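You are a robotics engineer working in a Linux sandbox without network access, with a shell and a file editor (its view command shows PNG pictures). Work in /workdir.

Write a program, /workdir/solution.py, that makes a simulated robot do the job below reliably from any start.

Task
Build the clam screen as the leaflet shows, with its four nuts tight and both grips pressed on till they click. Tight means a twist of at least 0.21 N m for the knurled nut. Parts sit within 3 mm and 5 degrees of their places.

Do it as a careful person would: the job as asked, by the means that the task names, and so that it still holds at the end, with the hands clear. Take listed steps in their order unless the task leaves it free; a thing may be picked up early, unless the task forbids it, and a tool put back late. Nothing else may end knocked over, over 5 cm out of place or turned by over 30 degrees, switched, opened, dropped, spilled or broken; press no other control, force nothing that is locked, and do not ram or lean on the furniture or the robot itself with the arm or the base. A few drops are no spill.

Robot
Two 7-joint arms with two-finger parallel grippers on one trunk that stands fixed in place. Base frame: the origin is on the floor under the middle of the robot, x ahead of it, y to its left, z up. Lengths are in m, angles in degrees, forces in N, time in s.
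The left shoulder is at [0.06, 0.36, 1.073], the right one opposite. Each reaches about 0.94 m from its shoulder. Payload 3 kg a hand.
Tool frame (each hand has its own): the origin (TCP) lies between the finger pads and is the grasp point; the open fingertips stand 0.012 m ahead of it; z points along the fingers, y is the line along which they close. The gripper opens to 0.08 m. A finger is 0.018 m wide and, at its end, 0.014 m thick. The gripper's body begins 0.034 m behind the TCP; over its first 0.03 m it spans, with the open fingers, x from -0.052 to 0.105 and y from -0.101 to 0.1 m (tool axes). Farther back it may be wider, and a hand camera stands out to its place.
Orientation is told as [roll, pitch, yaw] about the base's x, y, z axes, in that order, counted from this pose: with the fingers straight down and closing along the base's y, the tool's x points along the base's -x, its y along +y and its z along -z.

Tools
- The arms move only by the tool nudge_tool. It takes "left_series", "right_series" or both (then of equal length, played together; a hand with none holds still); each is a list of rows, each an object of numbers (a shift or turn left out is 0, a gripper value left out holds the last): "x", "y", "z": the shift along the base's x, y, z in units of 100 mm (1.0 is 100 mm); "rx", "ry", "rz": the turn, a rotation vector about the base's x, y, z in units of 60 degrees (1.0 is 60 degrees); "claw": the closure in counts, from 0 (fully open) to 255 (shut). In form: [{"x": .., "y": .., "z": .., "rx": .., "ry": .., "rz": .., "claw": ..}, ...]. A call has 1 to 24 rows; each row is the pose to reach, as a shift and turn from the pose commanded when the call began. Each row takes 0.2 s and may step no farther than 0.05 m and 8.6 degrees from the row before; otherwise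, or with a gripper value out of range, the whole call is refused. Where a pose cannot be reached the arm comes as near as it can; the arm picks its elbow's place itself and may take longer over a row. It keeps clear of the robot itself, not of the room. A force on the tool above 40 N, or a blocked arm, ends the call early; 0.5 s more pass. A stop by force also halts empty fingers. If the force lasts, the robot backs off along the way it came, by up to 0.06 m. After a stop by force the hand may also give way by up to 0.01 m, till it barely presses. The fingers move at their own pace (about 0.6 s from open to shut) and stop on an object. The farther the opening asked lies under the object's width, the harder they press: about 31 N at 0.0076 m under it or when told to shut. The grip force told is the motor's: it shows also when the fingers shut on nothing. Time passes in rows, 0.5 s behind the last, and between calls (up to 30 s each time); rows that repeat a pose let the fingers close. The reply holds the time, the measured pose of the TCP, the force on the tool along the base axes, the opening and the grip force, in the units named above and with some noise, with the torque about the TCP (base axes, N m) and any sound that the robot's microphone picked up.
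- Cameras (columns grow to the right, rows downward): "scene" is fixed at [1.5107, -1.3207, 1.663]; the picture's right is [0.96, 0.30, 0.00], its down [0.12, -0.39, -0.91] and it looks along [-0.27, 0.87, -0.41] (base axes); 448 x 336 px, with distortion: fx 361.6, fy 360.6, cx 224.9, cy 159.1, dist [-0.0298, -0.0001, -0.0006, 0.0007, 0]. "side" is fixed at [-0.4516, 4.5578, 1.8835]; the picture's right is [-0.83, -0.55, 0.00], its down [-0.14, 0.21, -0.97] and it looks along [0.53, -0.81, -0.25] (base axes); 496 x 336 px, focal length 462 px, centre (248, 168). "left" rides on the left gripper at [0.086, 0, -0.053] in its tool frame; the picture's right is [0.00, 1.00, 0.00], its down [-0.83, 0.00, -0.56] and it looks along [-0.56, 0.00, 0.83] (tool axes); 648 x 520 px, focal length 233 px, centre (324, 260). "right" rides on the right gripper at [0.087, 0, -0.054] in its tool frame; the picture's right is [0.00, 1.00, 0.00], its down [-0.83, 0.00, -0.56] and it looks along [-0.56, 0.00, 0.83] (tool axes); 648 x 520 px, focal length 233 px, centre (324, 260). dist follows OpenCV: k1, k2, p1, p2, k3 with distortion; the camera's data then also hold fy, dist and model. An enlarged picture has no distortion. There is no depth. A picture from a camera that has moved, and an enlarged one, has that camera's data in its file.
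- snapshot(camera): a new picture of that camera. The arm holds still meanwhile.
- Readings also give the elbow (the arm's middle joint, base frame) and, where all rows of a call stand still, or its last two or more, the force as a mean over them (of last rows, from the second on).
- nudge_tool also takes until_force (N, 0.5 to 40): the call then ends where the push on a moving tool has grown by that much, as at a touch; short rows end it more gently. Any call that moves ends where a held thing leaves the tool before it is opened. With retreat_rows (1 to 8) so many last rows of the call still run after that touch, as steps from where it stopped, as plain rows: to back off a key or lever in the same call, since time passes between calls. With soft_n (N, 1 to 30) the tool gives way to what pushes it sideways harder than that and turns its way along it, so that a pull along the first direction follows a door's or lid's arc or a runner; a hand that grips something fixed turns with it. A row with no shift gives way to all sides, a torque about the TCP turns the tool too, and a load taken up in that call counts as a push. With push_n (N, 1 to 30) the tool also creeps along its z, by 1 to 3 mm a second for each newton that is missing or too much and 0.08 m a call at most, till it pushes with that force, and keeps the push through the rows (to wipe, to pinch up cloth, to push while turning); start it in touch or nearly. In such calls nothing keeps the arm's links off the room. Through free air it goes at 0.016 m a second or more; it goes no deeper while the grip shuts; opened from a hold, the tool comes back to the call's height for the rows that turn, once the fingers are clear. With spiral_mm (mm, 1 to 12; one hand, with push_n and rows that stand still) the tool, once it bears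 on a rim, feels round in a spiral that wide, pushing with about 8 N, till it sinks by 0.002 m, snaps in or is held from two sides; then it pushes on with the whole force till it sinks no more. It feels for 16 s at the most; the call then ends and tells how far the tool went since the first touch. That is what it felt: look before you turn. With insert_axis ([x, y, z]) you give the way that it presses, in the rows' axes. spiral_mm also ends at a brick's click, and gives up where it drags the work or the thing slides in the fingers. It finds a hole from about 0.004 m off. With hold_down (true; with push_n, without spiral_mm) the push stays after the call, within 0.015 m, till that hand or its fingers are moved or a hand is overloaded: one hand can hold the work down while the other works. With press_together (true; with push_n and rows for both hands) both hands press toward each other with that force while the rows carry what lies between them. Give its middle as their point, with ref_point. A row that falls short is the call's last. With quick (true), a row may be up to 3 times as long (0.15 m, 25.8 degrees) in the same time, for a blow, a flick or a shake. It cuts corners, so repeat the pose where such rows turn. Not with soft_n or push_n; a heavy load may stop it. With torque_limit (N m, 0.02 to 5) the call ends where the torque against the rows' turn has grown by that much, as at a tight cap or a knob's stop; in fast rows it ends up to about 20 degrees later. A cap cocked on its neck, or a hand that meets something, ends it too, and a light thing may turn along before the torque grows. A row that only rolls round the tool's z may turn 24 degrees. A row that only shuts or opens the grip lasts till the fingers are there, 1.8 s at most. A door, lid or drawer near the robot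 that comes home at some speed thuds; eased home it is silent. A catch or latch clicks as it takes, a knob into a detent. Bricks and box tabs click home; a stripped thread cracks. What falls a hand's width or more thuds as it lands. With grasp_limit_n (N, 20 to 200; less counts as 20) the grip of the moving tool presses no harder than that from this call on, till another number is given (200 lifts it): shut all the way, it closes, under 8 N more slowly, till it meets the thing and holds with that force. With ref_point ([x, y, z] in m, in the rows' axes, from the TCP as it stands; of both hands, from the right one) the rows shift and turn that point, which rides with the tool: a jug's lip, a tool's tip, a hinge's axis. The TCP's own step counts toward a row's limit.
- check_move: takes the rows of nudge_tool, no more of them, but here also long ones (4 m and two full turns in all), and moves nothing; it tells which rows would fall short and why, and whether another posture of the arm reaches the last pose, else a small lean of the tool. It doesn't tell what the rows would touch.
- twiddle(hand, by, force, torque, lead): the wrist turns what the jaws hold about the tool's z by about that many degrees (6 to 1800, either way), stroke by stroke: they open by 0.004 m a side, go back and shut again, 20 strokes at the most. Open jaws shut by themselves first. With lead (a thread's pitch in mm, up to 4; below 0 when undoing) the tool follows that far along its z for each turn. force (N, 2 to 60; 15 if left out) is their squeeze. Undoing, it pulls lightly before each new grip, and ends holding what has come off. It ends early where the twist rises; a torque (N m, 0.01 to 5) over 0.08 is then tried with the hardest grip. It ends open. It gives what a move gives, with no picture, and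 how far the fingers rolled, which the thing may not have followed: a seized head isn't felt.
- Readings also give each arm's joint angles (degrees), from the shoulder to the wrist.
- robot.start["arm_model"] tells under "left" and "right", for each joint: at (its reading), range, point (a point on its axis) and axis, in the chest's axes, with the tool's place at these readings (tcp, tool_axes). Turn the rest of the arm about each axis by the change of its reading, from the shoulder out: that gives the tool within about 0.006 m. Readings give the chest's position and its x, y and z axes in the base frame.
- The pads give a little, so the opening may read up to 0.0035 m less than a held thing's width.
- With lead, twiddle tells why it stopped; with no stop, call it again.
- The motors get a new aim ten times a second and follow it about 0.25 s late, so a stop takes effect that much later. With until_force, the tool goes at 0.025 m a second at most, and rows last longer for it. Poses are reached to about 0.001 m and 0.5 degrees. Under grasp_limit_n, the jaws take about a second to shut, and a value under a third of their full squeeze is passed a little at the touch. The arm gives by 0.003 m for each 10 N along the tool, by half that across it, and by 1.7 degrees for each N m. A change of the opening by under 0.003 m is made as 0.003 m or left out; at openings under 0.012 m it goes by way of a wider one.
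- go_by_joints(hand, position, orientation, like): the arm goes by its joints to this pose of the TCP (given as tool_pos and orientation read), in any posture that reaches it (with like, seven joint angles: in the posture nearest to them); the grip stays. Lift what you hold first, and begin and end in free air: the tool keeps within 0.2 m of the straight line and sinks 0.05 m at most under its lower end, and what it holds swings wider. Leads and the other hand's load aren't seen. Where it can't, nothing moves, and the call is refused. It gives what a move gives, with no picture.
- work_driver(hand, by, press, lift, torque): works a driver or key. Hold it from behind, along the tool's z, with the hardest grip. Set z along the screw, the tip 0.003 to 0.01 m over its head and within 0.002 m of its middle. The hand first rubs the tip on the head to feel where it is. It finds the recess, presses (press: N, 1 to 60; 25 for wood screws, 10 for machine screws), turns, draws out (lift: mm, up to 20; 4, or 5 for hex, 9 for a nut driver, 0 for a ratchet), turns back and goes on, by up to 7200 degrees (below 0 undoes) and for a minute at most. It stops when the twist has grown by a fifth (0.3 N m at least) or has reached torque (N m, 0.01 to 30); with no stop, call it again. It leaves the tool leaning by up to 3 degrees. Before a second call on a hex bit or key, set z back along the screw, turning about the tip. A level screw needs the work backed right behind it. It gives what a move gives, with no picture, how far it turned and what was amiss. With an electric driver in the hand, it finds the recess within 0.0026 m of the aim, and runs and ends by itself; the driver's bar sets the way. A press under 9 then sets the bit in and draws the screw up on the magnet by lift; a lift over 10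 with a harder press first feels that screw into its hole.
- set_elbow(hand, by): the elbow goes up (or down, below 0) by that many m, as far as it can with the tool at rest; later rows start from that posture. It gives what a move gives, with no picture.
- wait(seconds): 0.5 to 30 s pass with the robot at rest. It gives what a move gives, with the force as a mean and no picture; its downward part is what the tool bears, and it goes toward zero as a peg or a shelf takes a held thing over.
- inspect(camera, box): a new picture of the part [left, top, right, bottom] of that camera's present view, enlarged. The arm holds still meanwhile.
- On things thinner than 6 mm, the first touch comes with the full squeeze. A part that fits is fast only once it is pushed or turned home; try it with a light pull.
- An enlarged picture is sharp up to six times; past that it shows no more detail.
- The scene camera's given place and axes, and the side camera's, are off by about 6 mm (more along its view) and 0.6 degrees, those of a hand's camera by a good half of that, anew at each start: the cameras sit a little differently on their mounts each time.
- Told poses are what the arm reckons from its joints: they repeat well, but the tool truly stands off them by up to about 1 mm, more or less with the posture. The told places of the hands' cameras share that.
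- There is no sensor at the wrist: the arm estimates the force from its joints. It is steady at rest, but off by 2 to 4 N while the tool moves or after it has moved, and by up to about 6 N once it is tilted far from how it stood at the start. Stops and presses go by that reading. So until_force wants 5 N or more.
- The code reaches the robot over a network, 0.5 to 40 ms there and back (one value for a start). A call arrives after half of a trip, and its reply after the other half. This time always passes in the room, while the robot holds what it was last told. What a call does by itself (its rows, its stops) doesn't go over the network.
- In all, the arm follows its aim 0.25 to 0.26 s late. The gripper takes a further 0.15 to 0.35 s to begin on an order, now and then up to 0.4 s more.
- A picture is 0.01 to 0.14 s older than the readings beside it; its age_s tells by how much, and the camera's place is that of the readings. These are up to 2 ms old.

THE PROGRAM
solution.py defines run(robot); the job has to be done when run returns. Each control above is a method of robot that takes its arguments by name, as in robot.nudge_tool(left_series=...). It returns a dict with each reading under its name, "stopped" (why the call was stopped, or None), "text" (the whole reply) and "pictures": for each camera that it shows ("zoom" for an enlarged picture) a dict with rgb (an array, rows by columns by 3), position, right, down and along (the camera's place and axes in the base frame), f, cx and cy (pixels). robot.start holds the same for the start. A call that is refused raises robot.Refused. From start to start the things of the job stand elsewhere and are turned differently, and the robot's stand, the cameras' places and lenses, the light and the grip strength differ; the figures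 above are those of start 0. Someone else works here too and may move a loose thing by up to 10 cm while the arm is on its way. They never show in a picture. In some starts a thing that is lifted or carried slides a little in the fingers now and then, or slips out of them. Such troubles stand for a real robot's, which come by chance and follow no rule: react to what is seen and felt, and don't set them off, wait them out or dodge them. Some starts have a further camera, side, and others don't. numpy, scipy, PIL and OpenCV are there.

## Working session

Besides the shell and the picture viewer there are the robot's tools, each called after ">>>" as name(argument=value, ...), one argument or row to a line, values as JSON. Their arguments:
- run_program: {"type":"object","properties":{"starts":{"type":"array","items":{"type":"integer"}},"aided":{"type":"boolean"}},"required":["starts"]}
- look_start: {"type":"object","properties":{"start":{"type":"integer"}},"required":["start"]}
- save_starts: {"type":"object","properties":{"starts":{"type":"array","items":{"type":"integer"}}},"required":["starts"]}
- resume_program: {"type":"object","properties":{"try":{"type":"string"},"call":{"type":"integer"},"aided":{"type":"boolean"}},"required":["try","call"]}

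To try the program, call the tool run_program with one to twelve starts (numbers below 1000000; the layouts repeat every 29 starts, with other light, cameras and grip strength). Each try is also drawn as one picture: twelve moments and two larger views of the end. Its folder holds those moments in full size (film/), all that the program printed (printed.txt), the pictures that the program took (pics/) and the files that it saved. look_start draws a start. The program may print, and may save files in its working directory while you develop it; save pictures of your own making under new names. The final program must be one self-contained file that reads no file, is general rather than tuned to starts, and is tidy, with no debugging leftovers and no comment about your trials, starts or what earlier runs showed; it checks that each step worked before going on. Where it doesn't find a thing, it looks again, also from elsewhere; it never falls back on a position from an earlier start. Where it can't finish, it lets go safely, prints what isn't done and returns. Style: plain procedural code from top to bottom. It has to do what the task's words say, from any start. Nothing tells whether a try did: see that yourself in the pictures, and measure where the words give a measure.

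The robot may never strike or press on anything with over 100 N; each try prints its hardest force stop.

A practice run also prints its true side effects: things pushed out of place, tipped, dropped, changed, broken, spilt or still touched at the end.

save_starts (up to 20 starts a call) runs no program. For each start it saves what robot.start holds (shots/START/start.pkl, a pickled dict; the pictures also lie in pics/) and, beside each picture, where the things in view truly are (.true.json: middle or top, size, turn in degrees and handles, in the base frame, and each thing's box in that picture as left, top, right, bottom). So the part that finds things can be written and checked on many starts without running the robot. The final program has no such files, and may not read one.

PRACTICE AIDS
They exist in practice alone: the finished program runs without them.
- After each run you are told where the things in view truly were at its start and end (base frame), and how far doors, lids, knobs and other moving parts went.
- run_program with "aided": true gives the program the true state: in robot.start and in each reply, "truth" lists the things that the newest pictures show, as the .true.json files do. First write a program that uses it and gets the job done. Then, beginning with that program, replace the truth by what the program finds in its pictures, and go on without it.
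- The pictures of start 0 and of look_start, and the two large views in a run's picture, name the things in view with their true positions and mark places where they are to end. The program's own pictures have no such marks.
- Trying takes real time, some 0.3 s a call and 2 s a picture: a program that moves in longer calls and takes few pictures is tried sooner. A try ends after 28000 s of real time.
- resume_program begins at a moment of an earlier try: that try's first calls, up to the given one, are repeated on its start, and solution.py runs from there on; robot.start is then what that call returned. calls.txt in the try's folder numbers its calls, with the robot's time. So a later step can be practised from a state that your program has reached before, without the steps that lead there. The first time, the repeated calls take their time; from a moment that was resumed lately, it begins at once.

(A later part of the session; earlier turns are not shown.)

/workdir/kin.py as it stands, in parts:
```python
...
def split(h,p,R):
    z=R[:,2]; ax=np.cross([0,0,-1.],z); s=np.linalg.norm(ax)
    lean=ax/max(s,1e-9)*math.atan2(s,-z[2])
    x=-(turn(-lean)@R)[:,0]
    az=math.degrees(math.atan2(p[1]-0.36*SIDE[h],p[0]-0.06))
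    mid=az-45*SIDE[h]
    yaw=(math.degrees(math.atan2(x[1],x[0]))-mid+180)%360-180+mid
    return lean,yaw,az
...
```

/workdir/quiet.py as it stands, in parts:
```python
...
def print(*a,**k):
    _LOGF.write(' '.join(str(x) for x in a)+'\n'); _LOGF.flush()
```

>>> run_program(
  starts=[15,16,17,21,22,25,27,28],
  aided=true,
)

```text
start 15: the program ran to its end; ended at 64 s after 40 calls; force stops 0; side effects: none; picture: runs/008_start15/film.png
truly, at the start (base frame, m): screen frame middle [0.784, 0.042, 0.749], turned -90.0 degrees; notched strip middle [0.766, 0.28, 0.74], turned -5.0 degrees; clamp strip middle [0.771, 0.334, 0.736], turned -5.0 degrees; notched strip middle [0.775, 0.388, 0.74], turned -5.0 degrees; clamp strip middle [0.851, 0.487, 0.727], turned 10.0 degrees; screen bar middle [0.639, -0.246, 0.738], turned -21.0 degrees; screen bar middle [0.679, -0.261, 0.738], turned -21.0 degrees; screen bar middle [0.719, -0.277, 0.738], turned -21.0 degrees; screen bar middle [0.759, -0.293, 0.738], turned -21.0 degrees; screen bar middle [0.799, -0.308, 0.738], turned -21.0 degrees; screen bar middle [0.839, -0.324, 0.738], turned -21.0 degrees; screen bar middle [0.881, -0.34, 0.738], turned 159.0 degrees; hand grip middle [0.584, 0.139, 0.732], turned 94.0 degrees; hand grip middle [0.555, -0.11, 0.732], turned 120.0 degrees; knurled nut middle [0.526, 0.189, 0.729], turned 79.0 degrees; knurled nut middle [0.601, -0.012, 0.729], turned 79.0 degrees
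truly, at the end (base frame, m): screen frame middle [0.784, 0.042, 0.749], turned -90.0 degrees; notched strip middle [0.766, 0.28, 0.74], turned -5.0 degrees; clamp strip middle [0.771, 0.334, 0.736], turned -5.0 degrees; notched strip middle [0.775, 0.388, 0.74], turned -5.0 degrees; clamp strip middle [0.851, 0.487, 0.727], turned 10.0 degrees; screen bar middle [0.639, -0.246, 0.738], turned -21.0 degrees; screen bar middle [0.679, -0.261, 0.738], turned -21.0 degrees; screen bar middle [0.719, -0.277, 0.738], turned -21.0 degrees; screen bar middle [0.759, -0.293, 0.738], turned -21.0 degrees; screen bar middle [0.799, -0.308, 0.738], turned -21.0 degrees; screen bar middle [0.839, -0.324, 0.738], turned -21.0 degrees; screen bar middle [0.881, -0.34, 0.738], turned 159.0 degrees; hand grip middle [0.584, 0.139, 0.732], turned 94.0 degrees; hand grip middle [0.555, -0.11, 0.732], turned 120.0 degrees; knurled nut middle [0.526, 0.189, 0.729], turned 79.0 degrees; knurled nut middle [0.601, -0.012, 0.729], turned 79.0 degrees

start 16: the program ran to its end; ended at 64 s after 40 calls; force stops 0; side effects: none; picture: runs/008_start16/film.png
truly, at the start (base frame, m): screen frame middle [0.79, 0.005, 0.749], turned -94.0 degrees; notched strip middle [0.7, 0.214, 0.74], turned -1.0 degrees; clamp strip middle [0.692, 0.494, 0.724], turned -170.0 degrees; notched strip middle [0.68, 0.295, 0.74], turned -14.0 degrees; clamp strip middle [0.703, 0.376, 0.736], turned -1.0 degrees; screen bar middle [0.618, -0.277, 0.738], turned -6.0 degrees; screen bar middle [0.661, -0.282, 0.738], turned -6.0 degrees; screen bar middle [0.704, -0.286, 0.738], turned -6.0 degrees; screen bar middle [0.747, -0.291, 0.738], turned -6.0 degrees; screen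 bar middle [0.789, -0.295, 0.738], turned -6.0 degrees; screen bar middle [0.832, -0.3, 0.738], turned -6.0 degrees; screen bar middle [0.876, -0.304, 0.738], turned 174.0 degrees; hand grip middle [0.545, -0.135, 0.732], turned 78.0 degrees; hand grip middle [0.614, -0.126, 0.732], turned -19.0 degrees; knurled nut middle [0.621, 0.125, 0.729], turned -178.0 degrees; knurled nut middle [0.635, -0.052, 0.729], turned -179.0 degrees
truly, at the end (base frame, m): screen frame middle [0.79, 0.005, 0.749], turned -94.0 degrees; notched strip middle [0.7, 0.214, 0.74], turned -1.0 degrees; clamp strip middle [0.692, 0.494, 0.724], turned -170.0 degrees; notched strip middle [0.68, 0.295, 0.74], turned -14.0 degrees; clamp strip middle [0.703, 0.376, 0.736], turned -1.0 degrees; screen bar middle [0.618, -0.277, 0.738], turned -6.0 degrees; screen bar middle [0.661, -0.282, 0.738], turned -6.0 degrees; screen bar middle [0.704, -0.286, 0.738], turned -6.0 degrees; screen bar middle [0.747, -0.291, 0.738], turned -6.0 degrees; screen bar middle [0.789, -0.295, 0.738], turned -6.0 degrees; screen bar middle [0.832, -0.3, 0.738], turned -6.0 degrees; screen bar middle [0.876, -0.304, 0.738], turned 174.0 degrees; hand grip middle [0.545, -0.135, 0.732], turned 78.0 degrees; hand grip middle [0.614, -0.126, 0.732], turned -19.0 degrees; knurled nut middle [0.635, -0.052, 0.729], turned -179.0 degrees; knurled nut middle [0.633, 0.05, 0.729], turned -105.0 degrees

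start 17: the program ran to its end; ended at 65 s after 40 calls; force stops 0; side effects: none; picture: runs/008_start17/film.png
truly, at the start (base frame, m): screen frame middle [0.792, -0.122, 0.749], turned -69.0 degrees; notched strip middle [0.764, 0.136, 0.74], turned 0.0 degrees; clamp strip middle [0.764, 0.19, 0.736], turned 0.0 degrees; notched strip middle [0.764, 0.244, 0.74], turned 0.0 degrees; clamp strip middle [0.762, 0.339, 0.731], turned -14.0 degrees; screen bar middle [0.608, -0.45, 0.738], turned 7.0 degrees; screen bar middle [0.65, -0.444, 0.738], turned 7.0 degrees; screen bar middle [0.693, -0.439, 0.738], turned 7.0 degrees; screen bar middle [0.736, -0.433, 0.738], turned 7.0 degrees; screen bar middle [0.778, -0.428, 0.738], turned 7.0 degrees; screen bar middle [0.821, -0.422, 0.738], turned 7.0 degrees; screen bar middle [0.865, -0.417, 0.738], turned -173.0 degrees; hand grip middle [0.751, 0.081, 0.732], turned 174.0 degrees; hand grip middle [0.526, -0.344, 0.732], turned -14.0 degrees; knurled nut middle [0.588, 0.01, 0.729], turned -44.0 degrees; knurled nut middle [0.604, -0.202, 0.729], turned 38.0 degrees
truly, at the end (base frame, m): screen frame middle [0.792, -0.122, 0.749], turned -69.0 degrees; notched strip middle [0.764, 0.136, 0.74], turned 0.0 degrees; clamp strip middle [0.764, 0.19, 0.736], turned 0.0 degrees; notched strip middle [0.764, 0.244, 0.74], turned 0.0 degrees; clamp strip middle [0.762, 0.339, 0.731], turned -14.0 degrees; screen bar middle [0.608, -0.45, 0.738], turned 7.0 degrees; screen bar middle [0.65, -0.444, 0.738], turned 7.0 degrees; screen bar middle [0.693, -0.439, 0.738], turned 7.0 degrees; screen bar middle [0.736, -0.433, 0.738], turned 7.0 degrees; screen bar middle [0.778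, -0.428, 0.738], turned 7.0 degrees; screen bar middle [0.821, -0.422, 0.738], turned 7.0 degrees; screen bar middle [0.865, -0.417, 0.738], turned -173.0 degrees; hand grip middle [0.751, 0.081, 0.732], turned 174.0 degrees; hand grip middle [0.526, -0.344, 0.732], turned -14.0 degrees; knurled nut middle [0.588, 0.01, 0.729], turned -44.0 degrees; knurled nut middle [0.604, -0.202, 0.729], turned 38.0 degrees

start 21: the program ran to its end; ended at 66 s after 40 calls; force stops 0; side effects: none; picture: runs/008_start21/film.png
truly, at the start (base frame, m): screen frame middle [0.77, -0.05, 0.749], turned -90.0 degrees; notched strip middle [0.762, 0.168, 0.74], turned -12.0 degrees; clamp strip middle [0.773, 0.221, 0.736], turned -12.0 degrees; notched strip middle [0.785, 0.274, 0.74], turned -12.0 degrees; clamp strip middle [0.684, 0.419, 0.724], turned 5.0 degrees; screen bar middle [0.637, -0.394, 0.738], turned 2.0 degrees; screen bar middle [0.68, -0.393, 0.738], turned 2.0 degrees; screen bar middle [0.723, -0.392, 0.738], turned 2.0 degrees; screen bar middle [0.766, -0.39, 0.738], turned 2.0 degrees; screen bar middle [0.809, -0.389, 0.738], turned 2.0 degrees; screen bar middle [0.852, -0.388, 0.738], turned 2.0 degrees; screen bar middle [0.896, -0.386, 0.738], turned -178.0 degrees; hand grip middle [0.584, 0.031, 0.732], turned 5.0 degrees; hand grip middle [0.827, -0.251, 0.732], turned -14.0 degrees; knurled nut middle [0.573, 0.194, 0.729], turned -178.0 degrees; knurled nut middle [0.552, 0.083, 0.729], turned -96.0 degrees
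truly, at the end (base frame, m): screen frame middle [0.77, -0.05, 0.749], turned -90.0 degrees; notched strip middle [0.762, 0.168, 0.74], turned -12.0 degrees; clamp strip middle [0.773, 0.221, 0.736], turned -12.0 degrees; notched strip middle [0.785, 0.274, 0.74], turned -12.0 degrees; clamp strip middle [0.684, 0.419, 0.724], turned 5.0 degrees; screen bar middle [0.637, -0.394, 0.738], turned 2.0 degrees; screen bar middle [0.68, -0.393, 0.738], turned 2.0 degrees; screen bar middle [0.723, -0.392, 0.738], turned 2.0 degrees; screen bar middle [0.766, -0.39, 0.738], turned 2.0 degrees; screen bar middle [0.809, -0.389, 0.738], turned 2.0 degrees; screen bar middle [0.852, -0.388, 0.738], turned 2.0 degrees; screen bar middle [0.896, -0.386, 0.738], turned -178.0 degrees; hand grip middle [0.584, 0.031, 0.732], turned 5.0 degrees; hand grip middle [0.827, -0.251, 0.732], turned -14.0 degrees; knurled nut middle [0.552, 0.083, 0.729], turned -96.0 degrees; knurled nut middle [0.617, -0.111, 0.729], turned -170.0 degrees

start 22: the program ran to its end; ended at 65 s after 40 calls; force stops 0; side effects: none; picture: runs/008_start22/film.png
truly, at the start (base frame, m): screen frame middle [0.795, -0.08, 0.749], turned -99.0 degrees; notched strip middle [0.73, 0.129, 0.74], turned 0.0 degrees; clamp strip middle [0.781, 0.187, 0.733], turned 175.0 degrees; notched strip middle [0.732, 0.342, 0.728], turned 176.0 degrees; clamp strip middle [0.789, 0.26, 0.733], turned -3.0 degrees; screen bar middle [0.619, -0.45, 0.738], turned 2.0 degrees; screen bar middle [0.662, -0.448, 0.738], turned 2.0 degrees; screen bar middle [0.705, -0.446, 0.738], turned 2.0 degrees; screen bar middle [0.748, -0.445, 0.738], turned 2.0 degrees; screen bar middle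 [0.791, -0.443, 0.738], turned 2.0 degrees; screen bar middle [0.834, -0.441, 0.738], turned 2.0 degrees; screen bar middle [0.878, -0.439, 0.738], turned -178.0 degrees; hand grip middle [0.621, 0.01, 0.732], turned -140.0 degrees; hand grip middle [0.688, -0.278, 0.732], turned 150.0 degrees; knurled nut middle [0.622, -0.052, 0.729], turned -117.0 degrees; knurled nut middle [0.586, -0.278, 0.729], turned -137.0 degrees
truly, at the end (base frame, m): screen frame middle [0.795, -0.08, 0.749], turned -99.0 degrees; notched strip middle [0.73, 0.129, 0.74], turned 0.0 degrees; clamp strip middle [0.781, 0.187, 0.733], turned 175.0 degrees; notched strip middle [0.732, 0.342, 0.728], turned 176.0 degrees; clamp strip middle [0.789, 0.26, 0.733], turned -3.0 degrees; screen bar middle [0.619, -0.45, 0.738], turned 2.0 degrees; screen bar middle [0.662, -0.448, 0.738], turned 2.0 degrees; screen bar middle [0.705, -0.446, 0.738], turned 2.0 degrees; screen bar middle [0.748, -0.445, 0.738], turned 2.0 degrees; screen bar middle [0.791, -0.443, 0.738], turned 2.0 degrees; screen bar middle [0.834, -0.441, 0.738], turned 2.0 degrees; screen bar middle [0.878, -0.439, 0.738], turned -178.0 degrees; hand grip middle [0.621, 0.01, 0.732], turned -140.0 degrees; hand grip middle [0.688, -0.278, 0.732], turned 150.0 degrees; knurled nut middle [0.622, -0.052, 0.729], turned -117.0 degrees; knurled nut middle [0.586, -0.278, 0.729], turned -137.0 degrees

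start 25: the program ran to its end; ended at 65 s after 40 calls; force stops 0; side effects: none; picture: runs/008_start25/film.png
truly, at the start (base frame, m): screen frame middle [0.809, -0.054, 0.749], turned -75.0 degrees; notched strip middle [0.778, 0.192, 0.738], turned 3.0 degrees; clamp strip middle [0.806, 0.411, 0.724], turned 174.0 degrees; notched strip middle [0.688, 0.271, 0.74], turned -179.0 degrees; clamp strip middle [0.713, 0.321, 0.736], turned -4.0 degrees; screen bar middle [0.577, -0.417, 0.738], turned 6.0 degrees; screen bar middle [0.62, -0.413, 0.738], turned 6.0 degrees; screen bar middle [0.663, -0.408, 0.738], turned 6.0 degrees; screen bar middle [0.706, -0.404, 0.738], turned 6.0 degrees; screen bar middle [0.748, -0.399, 0.738], turned 6.0 degrees; screen bar middle [0.791, -0.395, 0.738], turned 6.0 degrees; screen bar middle [0.835, -0.39, 0.738], turned -174.0 degrees; hand grip middle [0.583, -0.212, 0.732], turned -163.0 degrees; hand grip middle [0.622, -0.021, 0.732], turned -129.0 degrees; knurled nut middle [0.63, 0.045, 0.729], turned -100.0 degrees; knurled nut middle [0.552, -0.08, 0.729], turned -140.0 degrees
truly, at the end (base frame, m): screen frame middle [0.809, -0.054, 0.749], turned -75.0 degrees; notched strip middle [0.778, 0.192, 0.738], turned 3.0 degrees; clamp strip middle [0.806, 0.411, 0.724], turned 174.0 degrees; notched strip middle [0.688, 0.271, 0.74], turned -179.0 degrees; clamp strip middle [0.713, 0.321, 0.736], turned -4.0 degrees; screen bar middle [0.577, -0.417, 0.738], turned 6.0 degrees; screen bar middle [0.62, -0.413, 0.738], turned 6.0 degrees; screen bar middle [0.663, -0.408, 0.738], turned 6.0 degrees; screen bar middle [0.706, -0.404, 0.738], turned 6.0 degrees; screen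 bar middle [0.748, -0.399, 0.738], turned 6.0 degrees; screen bar middle [0.791, -0.395, 0.738], turned 6.0 degrees; screen bar middle [0.835, -0.39, 0.738], turned -174.0 degrees; hand grip middle [0.583, -0.212, 0.732], turned -163.0 degrees; hand grip middle [0.622, -0.021, 0.732], turned -129.0 degrees; knurled nut middle [0.63, 0.045, 0.729], turned -100.0 degrees; knurled nut middle [0.552, -0.08, 0.729], turned -140.0 degrees

start 27: the program ran to its end; ended at 65 s after 40 calls; force stops 0; side effects: none; picture: runs/008_start27/film.png
truly, at the start (base frame, m): screen frame middle [0.805, -0.067, 0.749], turned 84.0 degrees; notched strip middle [0.774, 0.156, 0.74], turned 10.0 degrees; clamp strip middle [0.764, 0.21, 0.736], turned 10.0 degrees; notched strip middle [0.797, 0.263, 0.736], turned -168.0 degrees; clamp strip middle [0.719, 0.378, 0.731], turned -24.0 degrees; screen bar middle [0.663, -0.444, 0.738], turned -2.0 degrees; screen bar middle [0.706, -0.445, 0.738], turned -2.0 degrees; screen bar middle [0.749, -0.447, 0.738], turned -2.0 degrees; screen bar middle [0.792, -0.448, 0.738], turned -2.0 degrees; screen bar middle [0.835, -0.449, 0.738], turned -2.0 degrees; screen bar middle [0.878, -0.45, 0.738], turned -2.0 degrees; screen bar middle [0.922, -0.452, 0.738], turned 178.0 degrees; hand grip middle [0.571, 0.001, 0.732], turned 44.0 degrees; hand grip middle [0.64, -0.053, 0.732], turned -24.0 degrees; knurled nut middle [0.619, -0.188, 0.729], turned 62.0 degrees; knurled nut middle [0.634, -0.111, 0.729], turned -90.0 degrees
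truly, at the end (base frame, m): screen frame middle [0.805, -0.067, 0.749], turned 84.0 degrees; notched strip middle [0.774, 0.156, 0.74], turned 10.0 degrees; clamp strip middle [0.764, 0.21, 0.736], turned 10.0 degrees; notched strip middle [0.797, 0.263, 0.736], turned -168.0 degrees; clamp strip middle [0.719, 0.378, 0.731], turned -24.0 degrees; screen bar middle [0.663, -0.444, 0.738], turned -2.0 degrees; screen bar middle [0.706, -0.445, 0.738], turned -2.0 degrees; screen bar middle [0.749, -0.447, 0.738], turned -2.0 degrees; screen bar middle [0.792, -0.448, 0.738], turned -2.0 degrees; screen bar middle [0.835, -0.449, 0.738], turned -2.0 degrees; screen bar middle [0.878, -0.45, 0.738], turned -2.0 degrees; screen bar middle [0.922, -0.452, 0.738], turned 178.0 degrees; hand grip middle [0.571, 0.001, 0.732], turned 44.0 degrees; hand grip middle [0.64, -0.053, 0.732], turned -24.0 degrees; knurled nut middle [0.619, -0.188, 0.729], turned 62.0 degrees; knurled nut middle [0.634, -0.111, 0.729], turned -90.0 degrees

start 28: the program ran to its end; ended at 64 s after 40 calls; force stops 0; side effects: none; picture: runs/008_start28/film.png
truly, at the start (base frame, m): screen frame middle [0.765, -0.074, 0.749], turned -86.0 degrees; notched strip middle [0.864, 0.129, 0.731], turned -177.0 degrees; clamp strip middle [0.795, 0.219, 0.736], turned 2.0 degrees; notched strip middle [0.793, 0.273, 0.74], turned 2.0 degrees; clamp strip middle [0.778, 0.39, 0.731], turned -148.0 degrees; screen bar middle [0.622, -0.367, 0.738], turned -4.0 degrees; screen bar middle [0.664, -0.37, 0.738], turned -4.0 degrees; screen bar middle [0.707, -0.373, 0.738], turned -4.0 degrees; screen bar middle [0.75, -0.377, 0.738], turned -4.0 degrees; screen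 bar middle [0.793, -0.38, 0.738], turned -4.0 degrees; screen bar middle [0.836, -0.383, 0.738], turned -4.0 degrees; screen bar middle [0.88, -0.387, 0.738], turned 176.0 degrees; hand grip middle [0.583, -0.063, 0.732], turned -52.0 degrees; hand grip middle [0.585, -0.203, 0.732], turned 89.0 degrees; knurled nut middle [0.537, -0.313, 0.729], turned 62.0 degrees; knurled nut middle [0.608, 0.014, 0.729], turned 146.0 degrees
truly, at the end (base frame, m): screen frame middle [0.765, -0.074, 0.749], turned -86.0 degrees; notched strip middle [0.864, 0.129, 0.731], turned -177.0 degrees; clamp strip middle [0.795, 0.219, 0.736], turned 2.0 degrees; notched strip middle [0.793, 0.273, 0.74], turned 2.0 degrees; clamp strip middle [0.778, 0.39, 0.731], turned -148.0 degrees; screen bar middle [0.622, -0.367, 0.738], turned -4.0 degrees; screen bar middle [0.664, -0.37, 0.738], turned -4.0 degrees; screen bar middle [0.707, -0.373, 0.738], turned -4.0 degrees; screen bar middle [0.75, -0.377, 0.738], turned -4.0 degrees; screen bar middle [0.793, -0.38, 0.738], turned -4.0 degrees; screen bar middle [0.836, -0.383, 0.738], turned -4.0 degrees; screen bar middle [0.88, -0.387, 0.738], turned 176.0 degrees; hand grip middle [0.583, -0.063, 0.732], turned -52.0 degrees; hand grip middle [0.585, -0.203, 0.732], turned 89.0 degrees; knurled nut middle [0.537, -0.313, 0.729], turned 62.0 degrees; knurled nut middle [0.608, 0.014, 0.729], turned 146.0 degrees
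```

```bash
cd /workdir; cat > ds.py <<'E'
import glob,pickle,numpy as np,cv2
from PIL import Image
RUNS={int(f.split('start')[1].split('/')[0]):f for f in sorted(glob.glob('/workdir/runs/00[78]_start*/log.pkl'))}
def load(s): return {(h,t):dict(p,q=q,tool=tp,hand=h) for h,t,p,q,tp in pickle.load(open(RUNS[s],'rb'))}
def grid(ims,cols,out='/workdir/v/a.png',scale=1.0):
    ims=[np.dstack([i]*3) if i.ndim==2 else i for i in ims]
    ims=[np.clip(i,0,255).astype(np.uint8) for i in ims]
    h=max(i.shape[0] for i in ims);w=max(i.shape[1] for i in ims)
    rows=(len(ims)+cols-1)//cols;W=np.zeros((rows*h,cols*w,3),np.uint8)
    for k,i in enumerate(ims): W[k//cols*h:k//cols*h+i.shape[0],k%cols*w:k%cols*w+i.shape[1]]=i
    if scale!=1: W=cv2.resize(W,None,fx=scale,fy=scale,interpolation=cv2.INTER_AREA if scale<1 else cv2.INTER_CUBIC)
    Image.fromarray(W).save(out)
E
python3 - <<'E'
from ds import *
ims=[]
for i,s in enumerate(sorted(RUNS)):
    d=load(s); im=d[(['left','right'][i%2],'mid')]['rgb'][20:370].copy(); cv2.putText(im,str(s),(5,25),0,0.8,(255,255,0),2); ims.append(im)
grid(ims,3,scale=0.9)
E
```

```text
(no output)
```

View /workdir/v/a.png

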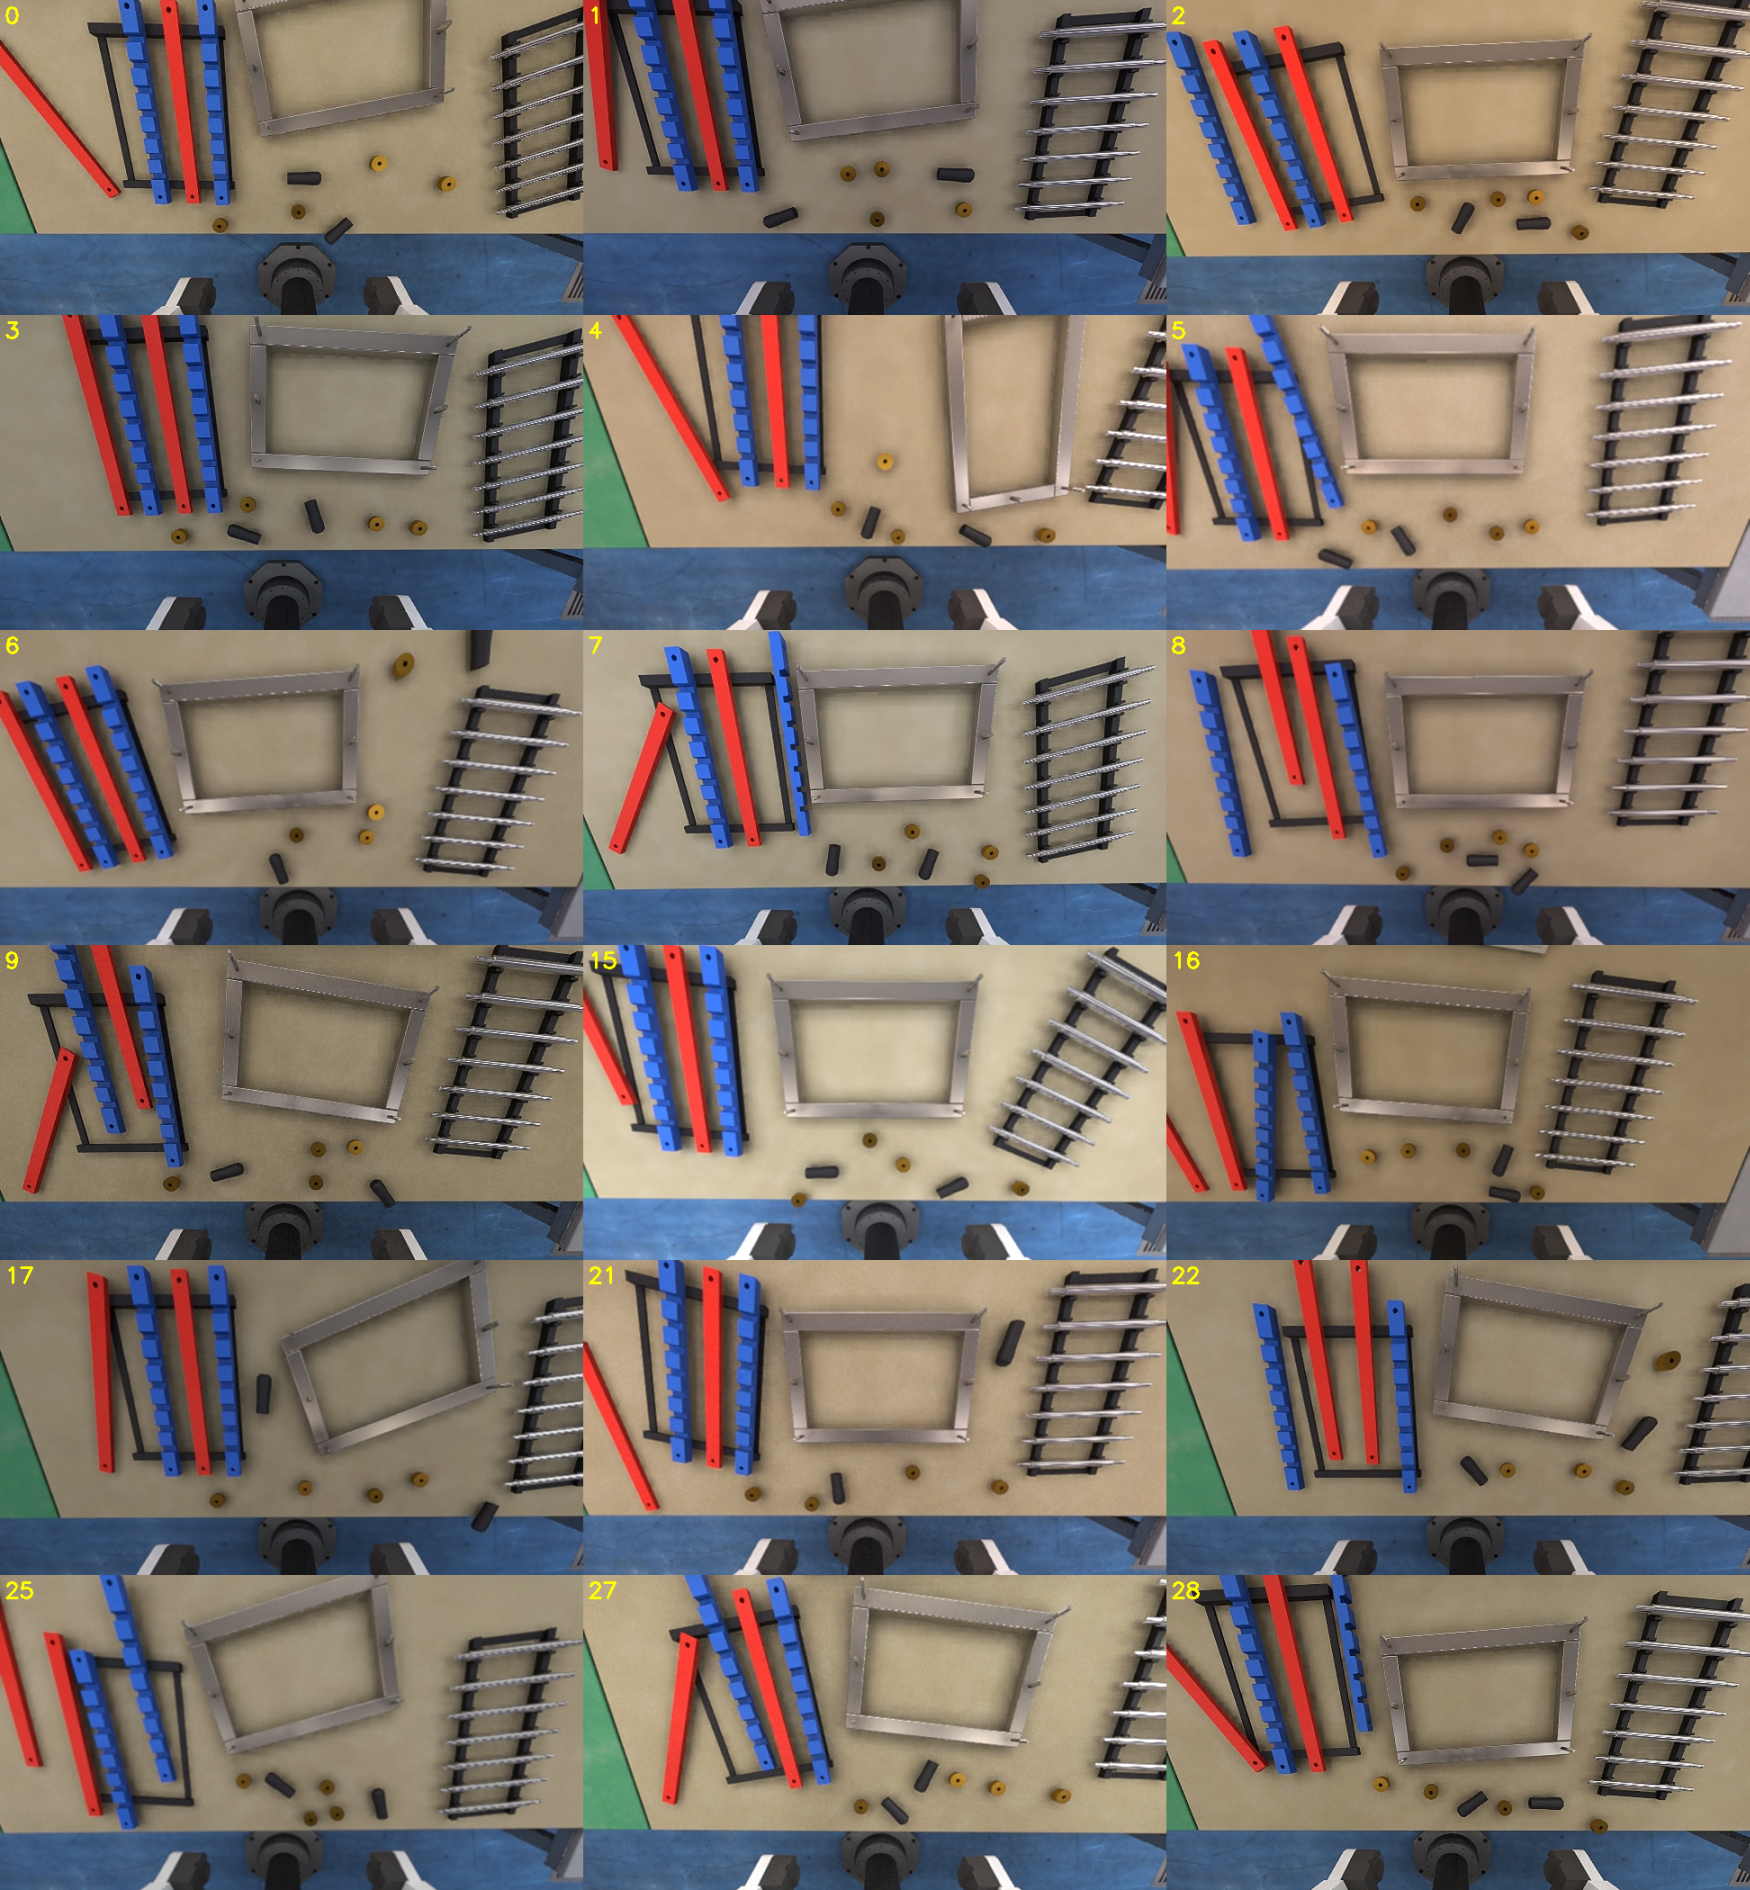

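```bash
cd /workdir; python3 - <<'E'
from ds import *
ims=[]
for s,h in [(1,'right'),(4,'left'),(15,'right'),(9,'right')]:
    d=load(s); im=d[(h,'frame')]['rgb'][0:400].astype(np.float32)
    L=np.log(cv2.GaussianBlur(im,(0,0),0.7)+4)
    t=np.median(L[60:300,150:500].reshape(-1,3),0); L=L-t
    print(s,np.exp(t))
    ims+=[im,128+400*(L[...,2]-(L[...,0]+L[...,1])/2),128+800*(L[...,0]-L[...,1])]
grid(ims,3,scale=0.85)
E
```

```text
1 [115.637596 105.080826  95.8443  ]
4 [167.87225  145.19449  119.836235]
15 [194.2911  173.25214 141.53603]
9 [118.993965 107.55839   91.32701 ]
```

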